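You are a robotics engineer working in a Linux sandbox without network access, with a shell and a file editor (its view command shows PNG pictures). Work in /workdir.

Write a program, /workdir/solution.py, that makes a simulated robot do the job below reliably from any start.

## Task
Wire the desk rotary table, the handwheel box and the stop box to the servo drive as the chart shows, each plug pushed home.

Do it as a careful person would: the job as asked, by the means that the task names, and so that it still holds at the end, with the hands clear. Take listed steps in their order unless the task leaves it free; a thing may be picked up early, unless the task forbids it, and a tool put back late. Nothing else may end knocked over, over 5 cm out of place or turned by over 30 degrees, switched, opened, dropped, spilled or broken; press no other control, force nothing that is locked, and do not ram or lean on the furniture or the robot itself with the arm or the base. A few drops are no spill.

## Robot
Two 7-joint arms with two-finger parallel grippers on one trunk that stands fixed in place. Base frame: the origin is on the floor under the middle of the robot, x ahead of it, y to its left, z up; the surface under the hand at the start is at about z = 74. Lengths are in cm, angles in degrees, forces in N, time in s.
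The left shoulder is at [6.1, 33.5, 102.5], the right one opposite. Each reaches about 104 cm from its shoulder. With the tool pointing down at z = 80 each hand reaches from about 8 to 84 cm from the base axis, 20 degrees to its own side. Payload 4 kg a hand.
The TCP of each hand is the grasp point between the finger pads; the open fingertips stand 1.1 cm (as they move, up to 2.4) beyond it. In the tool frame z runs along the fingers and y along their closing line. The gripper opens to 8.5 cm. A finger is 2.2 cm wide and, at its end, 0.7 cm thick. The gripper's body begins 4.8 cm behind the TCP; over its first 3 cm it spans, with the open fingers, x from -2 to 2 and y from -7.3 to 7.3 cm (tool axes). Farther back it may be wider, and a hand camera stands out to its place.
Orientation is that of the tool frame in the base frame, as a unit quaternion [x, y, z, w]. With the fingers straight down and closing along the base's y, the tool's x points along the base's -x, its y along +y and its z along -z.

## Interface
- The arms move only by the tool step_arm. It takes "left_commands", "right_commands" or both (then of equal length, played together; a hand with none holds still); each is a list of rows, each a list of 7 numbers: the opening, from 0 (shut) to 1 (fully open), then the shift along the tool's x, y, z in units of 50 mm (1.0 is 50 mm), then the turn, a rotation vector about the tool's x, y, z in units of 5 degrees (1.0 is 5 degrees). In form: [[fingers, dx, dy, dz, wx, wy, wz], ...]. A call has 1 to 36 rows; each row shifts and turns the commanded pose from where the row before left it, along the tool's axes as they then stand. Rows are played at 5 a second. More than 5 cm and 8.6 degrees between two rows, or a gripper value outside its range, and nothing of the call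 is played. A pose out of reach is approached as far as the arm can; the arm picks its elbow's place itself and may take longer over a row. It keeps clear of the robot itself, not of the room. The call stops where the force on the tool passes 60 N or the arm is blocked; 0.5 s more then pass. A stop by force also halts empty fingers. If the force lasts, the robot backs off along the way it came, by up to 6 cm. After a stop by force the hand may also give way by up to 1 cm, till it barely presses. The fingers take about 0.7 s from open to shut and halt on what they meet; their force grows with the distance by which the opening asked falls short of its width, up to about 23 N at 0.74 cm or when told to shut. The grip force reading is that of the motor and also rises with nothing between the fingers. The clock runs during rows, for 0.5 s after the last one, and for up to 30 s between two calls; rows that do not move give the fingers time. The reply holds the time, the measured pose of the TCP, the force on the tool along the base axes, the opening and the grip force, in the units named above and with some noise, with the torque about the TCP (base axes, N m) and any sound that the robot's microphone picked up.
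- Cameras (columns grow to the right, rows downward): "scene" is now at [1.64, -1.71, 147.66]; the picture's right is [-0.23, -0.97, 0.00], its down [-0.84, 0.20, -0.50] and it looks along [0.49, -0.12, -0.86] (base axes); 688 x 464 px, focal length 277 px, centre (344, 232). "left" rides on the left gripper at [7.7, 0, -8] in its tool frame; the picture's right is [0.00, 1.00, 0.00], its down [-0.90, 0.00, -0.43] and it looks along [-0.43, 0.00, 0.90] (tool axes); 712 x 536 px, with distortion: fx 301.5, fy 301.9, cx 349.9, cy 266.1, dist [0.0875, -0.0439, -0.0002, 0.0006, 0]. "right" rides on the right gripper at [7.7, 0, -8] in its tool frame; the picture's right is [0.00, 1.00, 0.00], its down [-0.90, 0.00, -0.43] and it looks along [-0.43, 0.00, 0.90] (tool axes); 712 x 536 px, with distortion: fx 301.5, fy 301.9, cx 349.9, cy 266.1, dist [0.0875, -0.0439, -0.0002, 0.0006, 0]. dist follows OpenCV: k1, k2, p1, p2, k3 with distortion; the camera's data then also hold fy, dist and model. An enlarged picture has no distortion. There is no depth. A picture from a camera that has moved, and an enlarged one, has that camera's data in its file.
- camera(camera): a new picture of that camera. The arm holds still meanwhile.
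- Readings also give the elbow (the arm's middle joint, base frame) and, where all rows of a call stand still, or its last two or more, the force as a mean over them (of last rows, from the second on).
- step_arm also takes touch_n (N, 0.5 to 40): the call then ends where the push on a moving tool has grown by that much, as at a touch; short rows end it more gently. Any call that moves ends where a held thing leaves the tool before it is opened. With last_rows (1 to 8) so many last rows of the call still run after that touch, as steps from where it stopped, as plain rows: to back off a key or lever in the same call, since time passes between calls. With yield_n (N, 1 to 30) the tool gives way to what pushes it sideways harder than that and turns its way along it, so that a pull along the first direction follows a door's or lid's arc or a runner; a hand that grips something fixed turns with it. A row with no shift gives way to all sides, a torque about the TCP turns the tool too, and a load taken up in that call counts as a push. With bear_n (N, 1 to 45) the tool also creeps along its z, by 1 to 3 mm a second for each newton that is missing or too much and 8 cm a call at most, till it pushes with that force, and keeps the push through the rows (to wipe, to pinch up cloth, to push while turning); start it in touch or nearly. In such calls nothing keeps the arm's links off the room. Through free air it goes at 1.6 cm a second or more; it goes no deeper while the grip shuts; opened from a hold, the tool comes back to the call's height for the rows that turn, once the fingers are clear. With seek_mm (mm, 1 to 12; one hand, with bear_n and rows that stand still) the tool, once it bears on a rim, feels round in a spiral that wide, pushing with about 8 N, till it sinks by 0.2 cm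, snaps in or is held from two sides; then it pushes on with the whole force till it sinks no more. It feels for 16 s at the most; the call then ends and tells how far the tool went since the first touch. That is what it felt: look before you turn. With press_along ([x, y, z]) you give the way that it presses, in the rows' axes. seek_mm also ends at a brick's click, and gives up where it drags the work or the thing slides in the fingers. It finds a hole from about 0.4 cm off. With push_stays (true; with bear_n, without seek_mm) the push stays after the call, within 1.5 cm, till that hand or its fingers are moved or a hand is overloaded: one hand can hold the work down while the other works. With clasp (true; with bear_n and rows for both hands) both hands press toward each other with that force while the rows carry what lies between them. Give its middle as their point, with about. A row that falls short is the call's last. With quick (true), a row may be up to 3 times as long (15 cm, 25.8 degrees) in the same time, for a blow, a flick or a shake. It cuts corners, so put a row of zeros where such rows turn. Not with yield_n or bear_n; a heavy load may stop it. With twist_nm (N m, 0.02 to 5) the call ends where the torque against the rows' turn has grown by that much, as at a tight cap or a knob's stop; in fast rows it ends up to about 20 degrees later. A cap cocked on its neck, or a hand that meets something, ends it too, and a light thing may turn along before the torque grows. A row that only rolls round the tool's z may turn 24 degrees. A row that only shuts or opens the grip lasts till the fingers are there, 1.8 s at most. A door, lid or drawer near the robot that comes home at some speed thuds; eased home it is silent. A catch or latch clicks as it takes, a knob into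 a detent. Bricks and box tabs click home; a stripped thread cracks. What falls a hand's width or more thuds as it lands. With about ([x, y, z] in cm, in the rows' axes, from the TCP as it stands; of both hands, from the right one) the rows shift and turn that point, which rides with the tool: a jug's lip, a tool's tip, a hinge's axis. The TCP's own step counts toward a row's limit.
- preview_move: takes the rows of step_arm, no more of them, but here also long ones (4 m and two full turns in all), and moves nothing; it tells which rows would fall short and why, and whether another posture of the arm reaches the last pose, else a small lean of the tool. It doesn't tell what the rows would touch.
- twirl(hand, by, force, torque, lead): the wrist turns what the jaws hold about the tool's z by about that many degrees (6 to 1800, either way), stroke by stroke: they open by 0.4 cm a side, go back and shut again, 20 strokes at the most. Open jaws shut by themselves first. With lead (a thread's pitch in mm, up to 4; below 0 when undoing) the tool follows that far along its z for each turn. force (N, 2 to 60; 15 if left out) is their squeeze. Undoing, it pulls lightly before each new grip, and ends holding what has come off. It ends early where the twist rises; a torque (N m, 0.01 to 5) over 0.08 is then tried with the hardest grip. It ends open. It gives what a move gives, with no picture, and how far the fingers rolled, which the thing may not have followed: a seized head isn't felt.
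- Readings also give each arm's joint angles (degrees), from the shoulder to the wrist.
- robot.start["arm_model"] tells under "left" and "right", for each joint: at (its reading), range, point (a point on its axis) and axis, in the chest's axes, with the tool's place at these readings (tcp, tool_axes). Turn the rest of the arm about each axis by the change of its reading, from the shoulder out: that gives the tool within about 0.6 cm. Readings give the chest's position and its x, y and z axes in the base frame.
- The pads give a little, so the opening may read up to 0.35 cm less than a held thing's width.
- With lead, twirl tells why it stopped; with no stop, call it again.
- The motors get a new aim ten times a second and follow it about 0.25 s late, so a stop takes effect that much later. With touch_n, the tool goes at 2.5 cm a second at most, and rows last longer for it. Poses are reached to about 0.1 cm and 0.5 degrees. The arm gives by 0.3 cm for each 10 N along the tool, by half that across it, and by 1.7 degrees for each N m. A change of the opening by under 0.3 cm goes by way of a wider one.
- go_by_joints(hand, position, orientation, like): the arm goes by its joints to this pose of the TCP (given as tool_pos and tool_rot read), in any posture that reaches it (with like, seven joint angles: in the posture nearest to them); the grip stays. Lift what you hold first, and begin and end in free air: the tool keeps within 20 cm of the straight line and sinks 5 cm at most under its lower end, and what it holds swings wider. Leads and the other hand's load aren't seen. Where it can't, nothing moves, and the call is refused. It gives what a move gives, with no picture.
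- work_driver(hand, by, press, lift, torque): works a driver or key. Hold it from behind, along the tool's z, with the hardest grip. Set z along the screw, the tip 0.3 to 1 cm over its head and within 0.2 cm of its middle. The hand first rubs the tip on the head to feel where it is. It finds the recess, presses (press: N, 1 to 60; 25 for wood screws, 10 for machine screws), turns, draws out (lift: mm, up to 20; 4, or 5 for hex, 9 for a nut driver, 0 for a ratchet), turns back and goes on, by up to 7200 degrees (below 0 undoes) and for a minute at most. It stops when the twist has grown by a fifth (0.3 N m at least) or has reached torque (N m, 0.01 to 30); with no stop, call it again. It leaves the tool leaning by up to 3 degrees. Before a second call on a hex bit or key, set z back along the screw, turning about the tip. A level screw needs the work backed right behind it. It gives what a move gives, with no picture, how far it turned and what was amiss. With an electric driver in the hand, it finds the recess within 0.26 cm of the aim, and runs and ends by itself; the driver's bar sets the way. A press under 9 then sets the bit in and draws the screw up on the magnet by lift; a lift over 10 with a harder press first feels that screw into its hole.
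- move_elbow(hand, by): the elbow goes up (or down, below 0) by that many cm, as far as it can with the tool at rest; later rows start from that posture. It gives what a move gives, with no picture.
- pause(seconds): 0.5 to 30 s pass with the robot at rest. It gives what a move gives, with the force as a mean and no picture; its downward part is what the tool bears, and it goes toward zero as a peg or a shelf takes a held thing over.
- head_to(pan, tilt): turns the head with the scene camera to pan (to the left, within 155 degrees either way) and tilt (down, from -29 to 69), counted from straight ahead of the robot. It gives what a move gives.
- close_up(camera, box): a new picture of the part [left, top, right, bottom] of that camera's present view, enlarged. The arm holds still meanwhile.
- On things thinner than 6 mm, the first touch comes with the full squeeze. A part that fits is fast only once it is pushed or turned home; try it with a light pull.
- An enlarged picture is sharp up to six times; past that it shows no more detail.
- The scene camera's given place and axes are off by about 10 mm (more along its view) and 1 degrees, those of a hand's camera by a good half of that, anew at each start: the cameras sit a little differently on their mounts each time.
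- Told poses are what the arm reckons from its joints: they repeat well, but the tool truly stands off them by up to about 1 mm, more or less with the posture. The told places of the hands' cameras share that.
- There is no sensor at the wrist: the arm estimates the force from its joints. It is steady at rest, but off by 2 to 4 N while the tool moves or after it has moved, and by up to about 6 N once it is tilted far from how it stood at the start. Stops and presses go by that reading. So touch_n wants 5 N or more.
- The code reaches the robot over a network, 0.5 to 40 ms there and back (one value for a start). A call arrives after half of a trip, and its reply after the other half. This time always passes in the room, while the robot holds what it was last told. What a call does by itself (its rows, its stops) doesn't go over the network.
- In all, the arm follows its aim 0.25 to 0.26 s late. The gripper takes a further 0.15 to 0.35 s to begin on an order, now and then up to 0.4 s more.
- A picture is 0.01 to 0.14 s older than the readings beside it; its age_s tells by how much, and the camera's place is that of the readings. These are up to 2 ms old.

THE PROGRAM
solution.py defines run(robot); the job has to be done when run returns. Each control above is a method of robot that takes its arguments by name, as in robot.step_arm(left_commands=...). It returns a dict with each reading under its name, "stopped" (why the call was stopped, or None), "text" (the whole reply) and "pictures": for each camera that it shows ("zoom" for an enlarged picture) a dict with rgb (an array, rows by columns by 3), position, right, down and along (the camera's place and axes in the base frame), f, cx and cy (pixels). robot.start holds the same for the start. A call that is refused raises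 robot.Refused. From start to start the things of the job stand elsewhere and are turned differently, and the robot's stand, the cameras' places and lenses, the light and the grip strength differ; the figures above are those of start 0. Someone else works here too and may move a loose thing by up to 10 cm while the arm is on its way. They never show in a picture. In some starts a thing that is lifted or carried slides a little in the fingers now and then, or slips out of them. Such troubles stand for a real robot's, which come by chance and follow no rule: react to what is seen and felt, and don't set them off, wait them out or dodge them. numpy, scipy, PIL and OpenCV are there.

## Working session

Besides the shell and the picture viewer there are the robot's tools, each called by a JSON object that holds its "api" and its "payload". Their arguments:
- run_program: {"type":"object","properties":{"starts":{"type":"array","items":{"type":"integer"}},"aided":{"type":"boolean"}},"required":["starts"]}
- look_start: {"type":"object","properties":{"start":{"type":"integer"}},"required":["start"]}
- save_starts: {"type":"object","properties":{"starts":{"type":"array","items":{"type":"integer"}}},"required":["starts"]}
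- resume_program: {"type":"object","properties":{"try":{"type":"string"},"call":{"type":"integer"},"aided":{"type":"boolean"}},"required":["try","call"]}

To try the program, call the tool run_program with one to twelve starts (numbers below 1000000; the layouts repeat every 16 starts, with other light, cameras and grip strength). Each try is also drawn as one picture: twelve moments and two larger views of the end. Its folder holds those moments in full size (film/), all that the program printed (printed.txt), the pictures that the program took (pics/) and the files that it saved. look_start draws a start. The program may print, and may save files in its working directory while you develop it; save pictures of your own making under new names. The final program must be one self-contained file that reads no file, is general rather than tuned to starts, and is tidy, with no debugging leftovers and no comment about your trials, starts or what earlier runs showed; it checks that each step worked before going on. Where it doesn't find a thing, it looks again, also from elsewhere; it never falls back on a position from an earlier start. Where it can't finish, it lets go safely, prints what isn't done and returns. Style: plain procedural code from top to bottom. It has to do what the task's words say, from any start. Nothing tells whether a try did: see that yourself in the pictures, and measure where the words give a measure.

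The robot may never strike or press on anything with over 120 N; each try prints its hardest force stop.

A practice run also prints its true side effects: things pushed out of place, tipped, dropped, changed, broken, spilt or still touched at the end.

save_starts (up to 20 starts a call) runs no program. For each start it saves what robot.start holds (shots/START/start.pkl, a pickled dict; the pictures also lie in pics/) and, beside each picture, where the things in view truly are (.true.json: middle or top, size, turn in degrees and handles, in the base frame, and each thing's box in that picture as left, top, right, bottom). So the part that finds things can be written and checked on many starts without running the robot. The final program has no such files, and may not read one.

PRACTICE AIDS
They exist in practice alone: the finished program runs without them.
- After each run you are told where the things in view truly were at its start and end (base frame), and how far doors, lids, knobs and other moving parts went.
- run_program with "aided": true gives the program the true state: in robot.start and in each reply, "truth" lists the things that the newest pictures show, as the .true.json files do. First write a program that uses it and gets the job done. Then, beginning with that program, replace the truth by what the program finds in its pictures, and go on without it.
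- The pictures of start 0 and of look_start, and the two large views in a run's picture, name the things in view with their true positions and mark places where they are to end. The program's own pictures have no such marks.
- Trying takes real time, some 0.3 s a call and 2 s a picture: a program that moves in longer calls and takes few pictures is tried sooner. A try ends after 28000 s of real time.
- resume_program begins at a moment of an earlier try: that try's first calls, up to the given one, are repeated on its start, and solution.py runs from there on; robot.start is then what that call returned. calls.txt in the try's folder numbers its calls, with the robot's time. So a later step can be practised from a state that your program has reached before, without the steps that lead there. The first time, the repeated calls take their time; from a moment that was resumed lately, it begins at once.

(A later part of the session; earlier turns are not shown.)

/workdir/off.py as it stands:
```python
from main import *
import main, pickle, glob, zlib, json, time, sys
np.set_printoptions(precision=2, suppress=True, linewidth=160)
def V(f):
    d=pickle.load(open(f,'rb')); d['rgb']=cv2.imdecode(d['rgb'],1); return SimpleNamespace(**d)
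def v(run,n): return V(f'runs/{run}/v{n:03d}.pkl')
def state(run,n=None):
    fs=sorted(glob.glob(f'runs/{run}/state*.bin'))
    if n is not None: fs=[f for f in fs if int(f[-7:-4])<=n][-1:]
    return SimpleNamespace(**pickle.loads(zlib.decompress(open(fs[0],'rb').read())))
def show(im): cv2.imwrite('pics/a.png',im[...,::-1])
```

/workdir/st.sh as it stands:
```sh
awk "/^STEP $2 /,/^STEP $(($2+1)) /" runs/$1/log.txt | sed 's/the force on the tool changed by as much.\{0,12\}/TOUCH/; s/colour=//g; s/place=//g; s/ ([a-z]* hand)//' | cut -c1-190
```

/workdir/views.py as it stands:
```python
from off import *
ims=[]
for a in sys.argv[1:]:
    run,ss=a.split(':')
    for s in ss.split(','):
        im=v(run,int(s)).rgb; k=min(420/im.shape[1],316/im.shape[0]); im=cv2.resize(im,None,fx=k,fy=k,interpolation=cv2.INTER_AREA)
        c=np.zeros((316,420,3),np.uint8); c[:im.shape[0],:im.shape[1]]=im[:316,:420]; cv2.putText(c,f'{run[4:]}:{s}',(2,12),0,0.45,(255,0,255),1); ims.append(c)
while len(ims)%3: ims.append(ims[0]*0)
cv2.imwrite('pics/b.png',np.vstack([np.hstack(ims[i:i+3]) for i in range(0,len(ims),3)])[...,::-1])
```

```bash
cd /workdir && ./st.sh 012_start7 1 | tail -9; ./st.sh 012_start7 2 | tail -6;  ./st.sh 012_start7 8 | tail -6; ./st.sh 012_start8 4 | sed -n '4,13p'; ./st.sh 012_start5 5 | sed -n '24,30p'; grep -E '^(head|drive|chart|  gap)' runs/012_start12/log.txt; grep -h ^head runs/012_start*/log.txt; python3 - <<'EOF'
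from off import *
for n in (28,49,53,100): d=v('012_start7',n).now; print(d['left_joint angles'],d['left_elbow'])
EOF
python3 views.py 012_start8:86,88 012_start12:26,229 012_start7:50 012_start5:143
```

```text
    . 44 61.80 l [38.33 60.43 77.61] F [-0.20 0.50 -1.70] w 1.44   
    . 44 61.80 r [31.18 18.58 77.55] F [-1.40 0.90 -0.30] w 1.44   
    . 45 62.90 r [31.14 18.54 76.47] F [-2.20 -0.30 1.40] w 1.44 {'touch_n': 7}  
    . 46 64.20 l [38.33 60.38 76.46] F [-0.10 -0.60 -0.80] w 1.44 {'touch_n': 7}  
    . 47 65.50 l [38.33 60.38 76.47] F [-0.10 -0.40 -1.10] w 2.39   
    . 47 65.50 r [31.15 18.55 76.52] F [-0.70 0.50 1.40] w 2.39   
    . 48 71.00 l [30.05 59.97 90.08] F [-0.70 -1.30 -1.70] w 2.39   
    . 48 71.00 r [30.03 -59.83 90.25] F [0.40 0.80 0.80] w 2.39   
STEP 2 call 48 cpu 8.42
  pick {hand=left position=[25.47 19.06 76.55] attitude=[102 5 0] opening=2.34 cost=3.79 bite=0.60 thing={yellow [25.20 19.57 74.76] yaw=102 score=1.39}}
    . 51 74.40 l [27.06 27.86 88.10] F [-1.50 -0.30 -0.60] w 2.39   
  picked None
    . 52 77.20 l [30.01 60.13 89.77] F [0.70 0.30 -0.40] w 2.39   
    . 52 77.20 r [29.98 -60.12 90.08] F [-1.70 0.00 2.10] w 2.39   
STEP 3 call 52 cpu 9.62
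  pick {hand=left position=[39.95 8.84 76.44] attitude=[86 0 0] opening=2.34 cost=0.49 bite=0.72 thing={blue [39.99 9.39 74.76] yaw=86 score=1.38}}
    . 102 143.40 l [36.10 28.72 88.51] F [-1.50 1.00 -0.40] w 2.32   
  picked None
    . 103 146.30 l [29.88 60.06 90.03] F [-0.70 -0.10 -0.10] w 2.32   
    . 103 146.30 r [30.01 -59.91 89.90] F [-1.60 -0.40 0.80] w 2.43   
STEP 9 call 103 cpu 17.31
  pick {hand=left position=[39.96 -14.92 76.41] attitude=[94 0 0] opening=2.94 cost=4.61 bite=0.72 thing={blue [39.92 -14.37 74.73] yaw=94 score=1.28}}
    . 85 127.00 l [40.12 -14.79 87.42] F [-0.10 1.90 -0.70] w 2.91   
   local 86 [{blue [39.95 -14.24 74.73] yaw=96 score=1.47}] [[[39.80 -14.10 74.80] 90]]
    . 87 128.90 l [39.92 -14.79 80.89] F [-0.70 -0.30 -1.10] w 3.59   
   local 88 [{blue [39.98 -14.29 74.73] yaw=96 score=1.45}] [[[39.80 -14.10 74.80] 90]]
    . 89 129.90 l [40.05 -14.83 77.89] F [-1.80 0.30 1.30] w 3.59   
    . 90 131.90 l [40.10 -14.85 76.30] F [-2.10 -0.40 0.10] w 3.59 {'touch_n': 7}  
    . 91 133.40 l [40.10 -14.88 76.43] F [0.60 0.40 0.90] w 1.43   
  picked {blue [-0.60 0.00 1.70] dip=0}
  pick {hand=right position=[42.05 -57.87 76.41] attitude=[-90 0 0] opening=2.34 cost=0.49 bite=0.72 thing={blue [42.05 -58.42 74.73] yaw=-90 score=1.34}}
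    . 142 220.60 l [57.54 -14.51 79.86] F [2.00 -0.20 1.10] w 1.44   
   fit [-0.49 0.04 -0.35] 0.92
  hold 143 {blue [-0.49 0.04 1.77] dip=0.00} true [[[-0.67 -0.03 1.73] 92]]
  plugged False
    . 144 222.50 l [55.60 -3.95 82.92] F [0.20 -2.60 1.90] w 1.44   
    . 145 224.70 r [57.66 -25.46 79.92] F [-0.40 -0.50 -0.40] w 1.44   
   fit [-0.58 0.07 2.08] 0.91
drive True [56.50 -10.00 74.00] 0.00 30.00 [-0.14 -0.10]
head [0.34 0.43 2.51 -0.79 0.60 0.29]
chart True o15.14 g8.94 g-1.96 o-7.94 y-13.94 b-19.96 b-30.47 y-40.71
  gap 227 orange -0.06 [-0.06 -0.08 0.91]
  gap 228 green -0.10 [-0.10 0.20 0.92]
  gap 229 green None [-0.03 0.70 0.96]
  gap 230 orange None [0.02 0.96 0.94]
  gap 231 yellow None [0.02 1.25 0.95]
  gap 232 blue None [0.06 1.57 0.96]
  gap 233 blue None [0.16 2.17 0.95]
  gap 234 yellow None [-1.02 1.54 0.99]
head [-0.14 0.15 1.75 -0.43 -0.20 -1.02]
head [0.34 0.43 2.51 -0.79 0.60 0.29]
head [0.83 0.53 0.77 -0.88 0.81 0.55]
head [0.04 -0.12 0.26 0.18 0.09 0.59]
head [0.08 0.00 2.11 -0.16 -0.08 -0.28]
head [0.09 0.10 1.66 -0.11 0.47 -0.99]
head [0.09 -0.05 -0.01 0.07 0.48 0.48]
head [0.05 0.11 -1.45 -0.14 -0.01 0.42]
[4.9, 60.2, 103.5, 116.3, -57.6, 87.7, -135.5] [42.79, 31.21, 122.79]
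[4.3, 62.8, 106.0, 116.7, -59.0, 90.6, -133.6] [43.68, 31.5, 121.18]
[2.4, 66.4, 108.3, 116.4, -60.7, 95.0, -131.3] [44.79, 32.7, 118.8]
[4.7, 60.5, 103.7, 116.7, -57.9, 87.8, -134.8] [42.89, 31.3, 122.69]
```

View /workdir/pics/b.png

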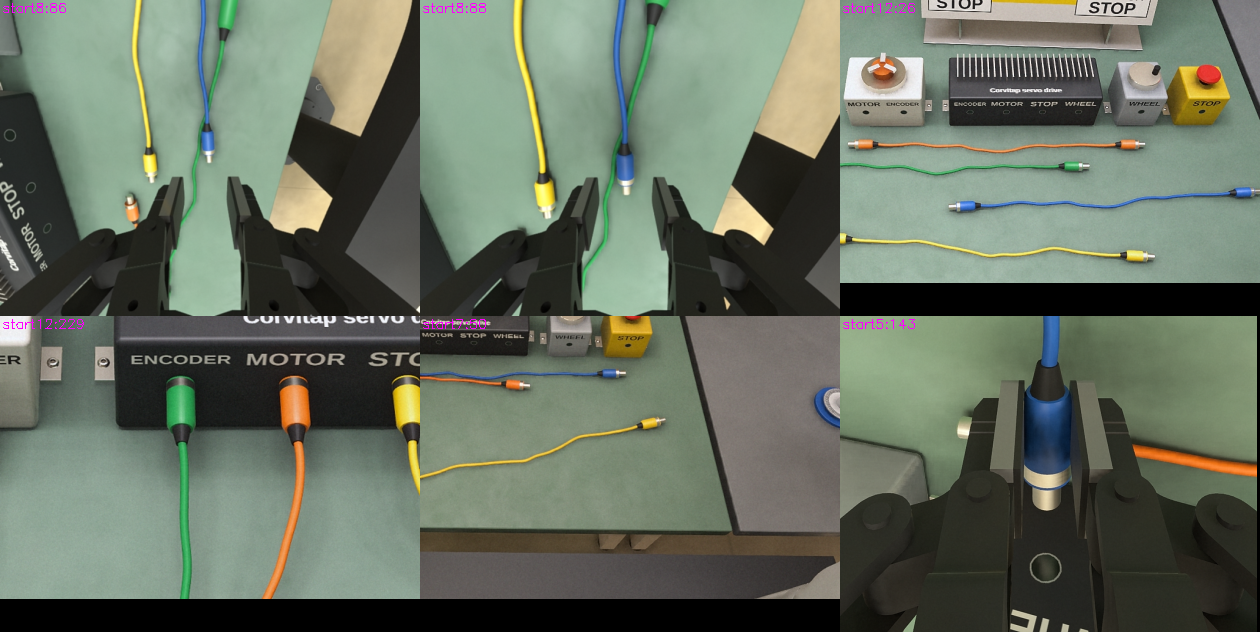

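```bash
cd /workdir; ls; wc -l main.py; sed -n 1,420p main.py
```

```text
build.py
dbg.py
ed.py
lib0.py
main.py
main_v1.py
main_v2.py
main_v3.py
main_v4.py
mont.py
off.py
pics
plans.py
runs
shots
sm.py
solution.py
st.sh
start0
t1.py
t2.py
t3.py
t4.py
t5.py
t6.py
t7.py
views.py
1272 main.py
"""Wire the rotary table, the handwheel box and the stop box to the servo drive.

The program finds the sockets with the hand cameras, pairs them by matching their labels with the
words on the chart, draws each lead to its own side of the bench so that the leads cannot wind
round each other, pushes the plugs home one by one and at last looks at every plug again.

Lengths are in cm, angles in degrees, forces in N. A hand's attitude is (yaw, roll, pitch): with
all zero it points down and holds a plug that points along +x; roll turns about that plug and
pitch lifts its nose. Row coordinates are (out from the devices' fronts, to the left along them,
up from the bench).
"""
import itertools
from types import SimpleNamespace

import cv2
import numpy as np
from scipy import ndimage
from scipy.optimize import least_squares, linear_sum_assignment, minimize
from scipy.spatial.transform import Rotation

COLOURS = ("orange", "green", "blue", "yellow")
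SIDE = {"left": 1, "right": -1}
UP = np.array([0.0, 0.0, 1.0])
STILL = [0.0] * 6

# The robot.
POINTING_DOWN = np.diag([-1.0, 1.0, -1.0])
CAMERA_MOUNT = np.array([7.7, 0.0, -8.0])
SHOULDER = np.array([6.1, 33.5, 102.5])
REST = np.array([30.0, 60.0, 90.0])
REST_JOINTS = [-60, 20, -15, 115, 5, 45, 160]
WRIST_LENGTH = 31.0
WRIST_REACH = 70.5
ARM_GIVE = 0.09
FINGERTIP = 2.4
FULL_OPENING = 8.5
BENCH_HEIGHT = 74.0

# The parts. Places on a plug count from its middle toward its nose.
PLUG_RADIUS = 0.72
PLUG_SHOULDER = 1.4
PIN_LENGTH = 1.1
PLUG_BODY = ((-1.6, 0.57), (-1.26, 0.745), (0.8, 0.735))
PLUG_BOOT = ((-2.5, 0.27), (-1.6, 0.5))
PINCH = -0.55
CABLE_RADIUS = 0.25
LEAD_SPAN = 44.0
SOCKET_RADIUS = 0.42
SOCKET_HEIGHT = 4.2

CELL = 0.1
CARRY_HEIGHT = 6.5
DRAW_HEIGHT = 2.4
PLUG_ROOM = 4.2
EDGE_MARGIN = 6.5
HANDS_APART = 21.0
AIM_DISTANCE = 4.4
MOST_STEPS = 36


# ---------------------------------------------------------------- geometry

def heading(yaw):
    return np.array([np.cos(np.radians(yaw)), np.sin(np.radians(yaw)), 0.0])


def yaw_of(vector):
    return np.degrees(np.arctan2(vector[1], vector[0]))


def wrapped(angle):
    return (angle + 180) % 360 - 180


def hand_yaw(hand, yaw):
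    """The same yaw, counted within the one turn that this hand's wrist covers."""
    return SIDE[hand] * ((SIDE[hand] * yaw + 90) % 360 - 90)


def tool_axes(attitude):
    yaw, roll, pitch = attitude
    return Rotation.from_euler("ZXY", [yaw, roll, -pitch], degrees=True).as_matrix() @ POINTING_DOWN


def row_axes(job):
    return np.array([-heading(job.row_yaw), heading(job.row_yaw + 90), UP])


def to_row(job, points):
    return (np.asarray(points) - job.row_origin) @ row_axes(job).T


def from_row(job, points):
    return np.asarray(points) @ row_axes(job) + job.row_origin


def lattice(first, second, third):
    return np.stack(np.meshgrid(first, second, third, indexing="ij"), -1).astype(float)


def distance_to_rod(points, middle, direction, half_length):
    offset = points - middle
    along = np.clip(offset @ direction, -half_length, half_length)
    return np.linalg.norm(offset - along[..., None] * direction, axis=-1)


# ---------------------------------------------------------------- moving

def tool_pose(job, hand):
    return (np.array(job.now[hand + "_tool_pos"]),
            Rotation.from_quat(job.now[hand + "_tool_rot"]).as_matrix())


def tool_attitude(job, hand):
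    turn = Rotation.from_matrix(tool_pose(job, hand)[1] @ POINTING_DOWN)
    yaw, roll, pitch = turn.as_euler("ZXY", degrees=True)
    return np.array([hand_yaw(hand, yaw), roll, -pitch])


def play(job, rows, **options):
    """Play each hand's rows of (shift, turn) at its set opening; True if nothing stopped them."""
    commands = {hand + "_commands": [[job.opening[hand] / FULL_OPENING] + [float(value) / 5 for value in row]
                                     for row in rows[hand]] for hand in rows}
    for first in range(0, max(map(len, rows.values())), 36):
        job.now = job.robot.step_arm(**{name: part[first:first + 36] for name, part in commands.items()}, **options)
        job.heard += str(job.now.get("heard", ""))
        if job.now["stopped"]:
            return False
    return True


def move(job, routes, pace=4.5, settle=0):
    """Take each hand through its (position, attitude) waypoints, in step; True if they arrived."""
    poses = {hand: (tool_pose(job, hand)[0], tool_attitude(job, hand)) for hand in routes}
    rows = {hand: [] for hand in routes}
    for waypoints in zip(*routes.values()):
        legs = {hand: (goal - poses[hand][0], np.subtract(attitude, poses[hand][1]))
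                for hand, (goal, attitude) in zip(routes, waypoints)}
        count = int(np.ceil(max(max(np.linalg.norm(shift) / pace, np.abs(turn).sum() / 8.4)
                                for shift, turn in legs.values())))
        for hand, (shift, turn) in legs.items():
            axes = [tool_axes(poses[hand][1] + part * turn) for part in np.linspace(0, 1, count + 1)]
            rows[hand] += [[*(before.T @ shift / count), *Rotation.from_matrix(before.T @ after).as_rotvec(True)]
                           for before, after in zip(axes, axes[1:])]
        poses = dict(zip(routes, waypoints))
    if not play(job, {hand: rows[hand] + [STILL] * settle for hand in rows}):
        return False
    return all(np.linalg.norm(tool_pose(job, hand)[0] - goal) < 0.6
               and np.abs(tool_pose(job, hand)[1] - tool_axes(attitude)).max() < 0.06
               for hand, (goal, attitude) in poses.items())


def slide(job, hand, shift, pace, **options):
    """Shift the hand's aim by a vector of the base frame; True if nothing stopped it."""
    count = int(np.linalg.norm(shift) / pace) + 1
    step = tool_pose(job, hand)[1].T @ shift / count
    return play(job, {hand: [[*step, 0, 0, 0]] * count}, **options)


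def set_fingers(job, hand, opening):
    job.opening[hand] = opening
    play(job, {hand: [STILL] * 2})
    return job.now[hand + "_grip_width"]


def way_up(job, hand, height):
    """The waypoint that draws the hand back along its fingers till their tips are that high."""
    position, axes = tool_pose(job, hand)
    missing = max(0.0, height + FINGERTIP - to_row(job, position)[2])
    return position + axes[:, 2] * missing / axes[2, 2], tool_attitude(job, hand)


def park(job, hands):
    """Take the hands out of the head camera's view of the work."""
    move(job, {hand: [way_up(job, hand, 10), (REST * [1, SIDE[hand], 1], (70 * SIDE[hand], 0, 0))] for hand in hands})


def unwind_arms(job):
    """Undo a shoulder that has tipped over backward, since that arm cannot reach across the bench."""
    for hand in SIDE:
        if job.now[hand + "_joint angles"][1] < 0:
            slide(job, hand, 15 * UP, 4.5)
            try:
                job.now = job.robot.go_by_joints(hand=hand, position=list(job.now[hand + "_tool_pos"]),
                                                 orientation=list(job.now[hand + "_tool_rot"]), like=REST_JOINTS)
            except job.robot.Refused:
                print(f"The {hand} arm keeps its posture.")
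            park(job, [hand])


# ---------------------------------------------------------------- cameras

def as_view(job, camera, picture):
    """A picture with its camera's data. `error` is shared, so it follows later calibration."""
    axes = np.stack([picture["right"], picture["down"], picture["along"]], 1)
    origin = np.array(picture["position"])
    if camera in SIDE:
        position, tool = tool_pose(job, camera)
        origin = position + tool @ CAMERA_MOUNT
    return SimpleNamespace(camera=camera, rgb=picture["rgb"], origin=origin, axes=axes,
                           focal=np.array([picture["f"], picture.get("fy", picture["f"])]),
                           centre=np.array([picture["cx"], picture["cy"]]),
                           dist=picture.get("dist"), error=job.camera_error[camera])


def project(view, points, error=None):
    """Pixels of base-frame points; `error` is the camera's shift and turn on its mount."""
    error = view.error if error is None else error
    local = (points - view.origin) @ view.axes - error[:3]
    local = local @ cv2.Rodrigues(np.radians(error[3:]))[0]
    depth = np.maximum(local[..., 2], 0.1)
    x, y = local[..., 0] / depth, local[..., 1] / depth
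    if view.dist is not None:
        k1, k2, p1, p2, k3 = view.dist
        r2 = np.minimum(x * x + y * y, 2.4)
        scale = 1 + k1 * r2 + k2 * r2 ** 2 + k3 * r2 ** 3
        x, y = (x * scale + 2 * p1 * x * y + p2 * (r2 + 2 * x * x),
                y * scale + 2 * p2 * x * y + p1 * (r2 + 2 * y * y))
    return np.stack([x, y], -1) * view.focal + view.centre - 0.5


def look(job, camera, points=None):
    """A new picture; with points, one that is enlarged to the part that shows them."""
    if points is None:
        job.whole_view[camera] = as_view(job, camera, job.robot.camera(camera=camera)["pictures"][camera])
        return job.whole_view[camera]
    whole = SimpleNamespace(**vars(job.whole_view[camera]))
    if camera in SIDE:
        position, tool = tool_pose(job, camera)
        whole.origin, whole.axes = position + tool @ CAMERA_MOUNT, tool @ job.mount_axes[camera]
    pixels = project(whole, np.reshape(points, (-1, 3)))
    size = np.array(whole.rgb.shape[1::-1])
    low = np.clip(pixels.min(0), 0, size - 60)
    high = np.clip(pixels.max(0), low + 60, size)
    reply = job.robot.close_up(camera=camera, box=[int(value) for value in (*low, *high)])
    return as_view(job, camera, reply["pictures"]["zoom"])


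def resample(view, points):
    """The picture's colours at a sheet of points, and which of the points it shows."""
    pixels = project(view, points).astype(np.float32)
    shown = ((pixels > 1) & (pixels < np.array(view.rgb.shape[1::-1]) - 2)).all(-1)
    rgb = cv2.remap(view.rgb, pixels[..., 0], pixels[..., 1], cv2.INTER_LINEAR,
                    borderMode=cv2.BORDER_REPLICATE)
    return rgb, shown


def tint(rgb):
    """Logarithms of red over green and of blue over green."""
    level = np.log(cv2.GaussianBlur(rgb.astype(np.float32), (0, 0), 0.7) + 12)
    return level[..., [0, 2]] - level[..., [1]]


def glare(rgb):
    """From 0 to 1, how near each pixel is to the level at which this picture is overexposed."""
    level = rgb.max(-1).astype(np.float32)
    return np.clip((level / max(np.percentile(level, 99.8), 190) - 0.91) / 0.05, 0, 1)


def colour_masks(job, rgb):
    """For each lead colour, where it is; tints count from that of the bench, and double in glare."""
    red, blue = np.moveaxis(tint(rgb) - job.bench_tint, -1, 0)
    reddish = red > 0.25 - 0.25 * blue
    red, blue = (1 + glare(rgb)) * [red, blue]
    return {"orange": reddish & (red > 0.43) & (blue < -0.18),
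            "green": (red < -0.28) & (blue < -0.05),
            "blue": (blue - red > 0.42) & (blue > 0.25),
            "yellow": ~reddish & (red > -0.02) & (blue < -0.4)}


def blobs(mask, least_area):
    """The connected parts of a mask as arrays of (row, column), the largest first."""
    labels, _ = ndimage.label(mask, np.ones((3, 3)))
    parts = [np.argwhere(labels[box] == number) + [box[0].start, box[1].start]
             for number, box in enumerate(ndimage.find_objects(labels), 1)]
    return sorted((part for part in parts if len(part) >= least_area), key=len, reverse=True)


def main_axis(points):
    """Middle and direction of a cloud of points, and its spread along and across that."""
    middle = points.mean(0)
    _, spread, axes = np.linalg.svd(points - middle, full_matrices=False)
    return middle, axes[0], spread / np.sqrt(len(points))


# ---------------------------------------------------------------- finding the sockets

def find_drive(job):
    """Set the row's frame roughly, from the long black box that stands on the green bench."""
    step = 0.25
    points = lattice(np.arange(12, 100, step), np.arange(-70, 70, step), BENCH_HEIGHT)[:, :, 0]
    rgb, shown = resample(look(job, "scene"), points)
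    tints, grey = tint(rgb), rgb.mean(2)
    green = blobs(shown & (tints[..., 0] < -0.02) & (tints.sum(2) < -0.16), 10000)
    if not green:
        return False
    bench = tuple(green[0].T)
    job.bench_tint = np.median(tints[bench], 0)
    outline = cv2.convexHull(green[0][:, ::-1].astype(np.int32))
    on_bench = cv2.fillConvexPoly(np.zeros(grey.shape, np.uint8), outline, 1) > 0
    dark = on_bench & shown & (grey < 0.55 * np.median(grey[bench]))
    for part in blobs(ndimage.binary_opening(dark, np.ones((6, 6))), 600):
        columns = np.unique(part[:, 1])
        front = points[[part[part[:, 1] == column, 0].min() for column in columns], columns]
        middle, direction, spread = main_axis(front[len(front) // 5:-len(front) // 5])
        if 20 < len(columns) * step < 45 and spread[1] < 0.35:
            job.row_origin = middle
            job.row_yaw = yaw_of(direction * np.sign(direction[1])) - 90
            places = to_row(job, points[bench])
            job.bench_depth = np.percentile(places[np.abs(places[:, 1]) < 25, 0], 99)
            return True
    return False


def roundness(rgb, step):
    """How well each place is ringed by a socket's edge, and how busy its surroundings are."""
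    level = cv2.GaussianBlur(np.log(rgb.astype(np.float32).mean(2) + 25), (0, 0), 0.04 / step)
    slope = (cv2.Sobel(level, -1, 1, 0) + 1j * cv2.Sobel(level, -1, 0, 1)) / (8 * step)
    edges = slope ** 2 / (np.abs(slope) ** 2 + 0.25)
    span = np.arange(-round(1.5 / step), round(1.5 / step) + 1) * step
    offset = span[None] + 1j * span[:, None]
    weight = np.exp(-0.5 * ((np.abs(offset) - SOCKET_RADIUS) / 0.1) ** 2)
    ring = weight * np.exp(2j * np.angle(offset)) / weight.sum()
    beside = ((np.abs(offset.real) > 0.8) & (np.abs(offset.imag) < 0.6)).astype(np.float32)
    return (cv2.filter2D(edges.real, -1, ring.real) + cv2.filter2D(edges.imag, -1, ring.imag),
            cv2.filter2D(np.abs(edges), -1, beside / beside.sum()))


def front_sheet(job, middle, half_width, low, high, step):
    """Points on the devices' fronts around `middle`, laid out as they read."""
    offsets = lattice(0, np.arange(half_width, -half_width, -step), np.arange(high, low, -step))
    return middle + offsets[0].swapaxes(0, 1) @ row_axes(job)


def peak_point(score, points, row, column):
    """The place of a peak of `score`, finer than its cells."""
    near = np.s_[max(row - 3, 0):row + 4, max(column - 3, 0):column + 4]
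    weight = np.maximum(score[near] - 0.8 * score[row, column], 0)
    return np.tensordot(weight, points[near], 2) / weight.sum()


def sockets_in(job, view):
    """Sightings of sockets in a hand camera's picture."""
    step = 0.05
    points = front_sheet(job, job.row_origin, 45, -1, 9, step)
    rgb, shown = resample(view, points)
    ring, busy = roundness(rgb, step)
    peaks = (ring == ndimage.maximum_filter(ring, 21)) & (ring - busy > 0.4) & (busy < 0.3)
    sightings = []
    for row, column in np.argwhere(peaks & ndimage.minimum_filter(shown, 41)):
        point = peak_point(ring, points, row, column)
        ray = point - view.origin
        place = view.origin + ray * (job.row_origin[2] + SOCKET_HEIGHT - view.origin[2]) / ray[2]
        sightings.append(SimpleNamespace(view=view, pixel=project(view, point), place=place))
    return sightings


def group_sightings(job, sightings):
    """Sightings gathered by socket, from left to right; stray ones are left out."""
    places = to_row(job, [sighting.place for sighting in sightings])
    free = np.abs(places[:, 0] - np.median(places[:, 0])) < 2.2
    groups = []
    while free.any():
        near = (np.linalg.norm(places[:, None] - places, axis=2) < 2.8) & free & free[:, None]
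        members = np.flatnonzero(near[near.sum(1).argmax()])
        free[members] = False
        if len(members) > 1:
            groups.append((-places[members, 1].mean(), [sightings[index] for index in members]))
    return [group for _, group in sorted(groups, key=lambda entry: entry[0])]


def adjust(job, groups):
    """Solve for the sockets' places and the hand cameras' errors together; set the row's frame."""
    def misfit(values):
        errors, places = dict(zip(SIDE, values[:12].reshape(2, 6))), values[12:].reshape(-1, 3)
        terms = [(project(sighting.view, place, errors[sighting.view.camera]) - sighting.pixel) / 0.7
                 for place, group in zip(places, groups) for sighting in group]
        out, left, up = to_row(job, places).T
        off_line = out - np.polyval(np.polyfit(left, out, 1), left)
        return np.concatenate(terms + [values[:12] / 0.6, off_line / 0.04, (up - up.mean()) / 0.04])

    guess = [np.median([sighting.place for sighting in group], 0) for group in groups]
    result = least_squares(misfit, np.concatenate([np.zeros(12), *guess]), loss="soft_l1", f_scale=1.5)
    for hand, error in zip(SIDE, result.x[:12].reshape(2, 6)):
        job.camera_error[hand][:] = error
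    places = result.x[12:].reshape(-1, 3)
    middle, direction, _ = main_axis(places)
    job.row_origin = middle - SOCKET_HEIGHT * UP
    job.row_yaw = yaw_of(direction * np.sign(direction[1])) - 90
    return places, np.percentile(np.abs(result.fun), 90)


def make_socket(job, place, group):
    """A socket with the picture of its label. Only the drive has light letters on a dark front."""
    points = front_sheet(job, place, 2.85, 1.2, 3.1, 0.04)
    sheets = [resample(sighting.view, points) for sighting in group]
    sizes = [shown.all() * cv2.contourArea(cv2.convexHull(
        project(sighting.view, points).reshape(-1, 2).astype(np.float32)))
        for sighting, (_, shown) in zip(group, sheets)]
    grey = sheets[int(np.argmax(sizes))][0].mean(2).astype(np.float32)
    ink = grey - np.median(grey[-4:], 0)
    on_drive = ink.mean() > 0
    ink = np.maximum(ink if on_drive else -ink, 0)
    marked = ink > 0.5 * np.percentile(ink, 97)
    rows, columns = np.flatnonzero(marked.mean(1) > 0.1), np.flatnonzero(marked.mean(0) > 0.05)
    if len(rows) and len(columns):
        ink = ink[rows[0]:rows[-1] + 1, columns[0]:columns[-1] + 1]
    return SimpleNamespace(place=place, label=ink, on_drive=on_drive, colour=None, filled=False)


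def view_fronts(job, hand, shift):
    """Pictures of this hand's half of the row, from attitudes that differ enough to calibrate."""
    views = []
    side = SIDE[hand]
    job.opening[hand] = FULL_OPENING
    for out, left, yaw, pitch in ((10, 17, 80, 0), (1, 22, 35, 15), (0, 23, 0, 20), (3, 14, 0, 0), (0, 3, 10, 20)):
        attitude = (job.row_yaw + side * yaw, 0, pitch)
        target = from_row(job, [out, side * (left + shift), SOCKET_HEIGHT])
        position = target - tool_axes(attitude) @ (CAMERA_MOUNT + 23 * job.mount_axes[hand][:, 2])
        move(job, {hand: [(position, attitude)]}, settle=1)
```

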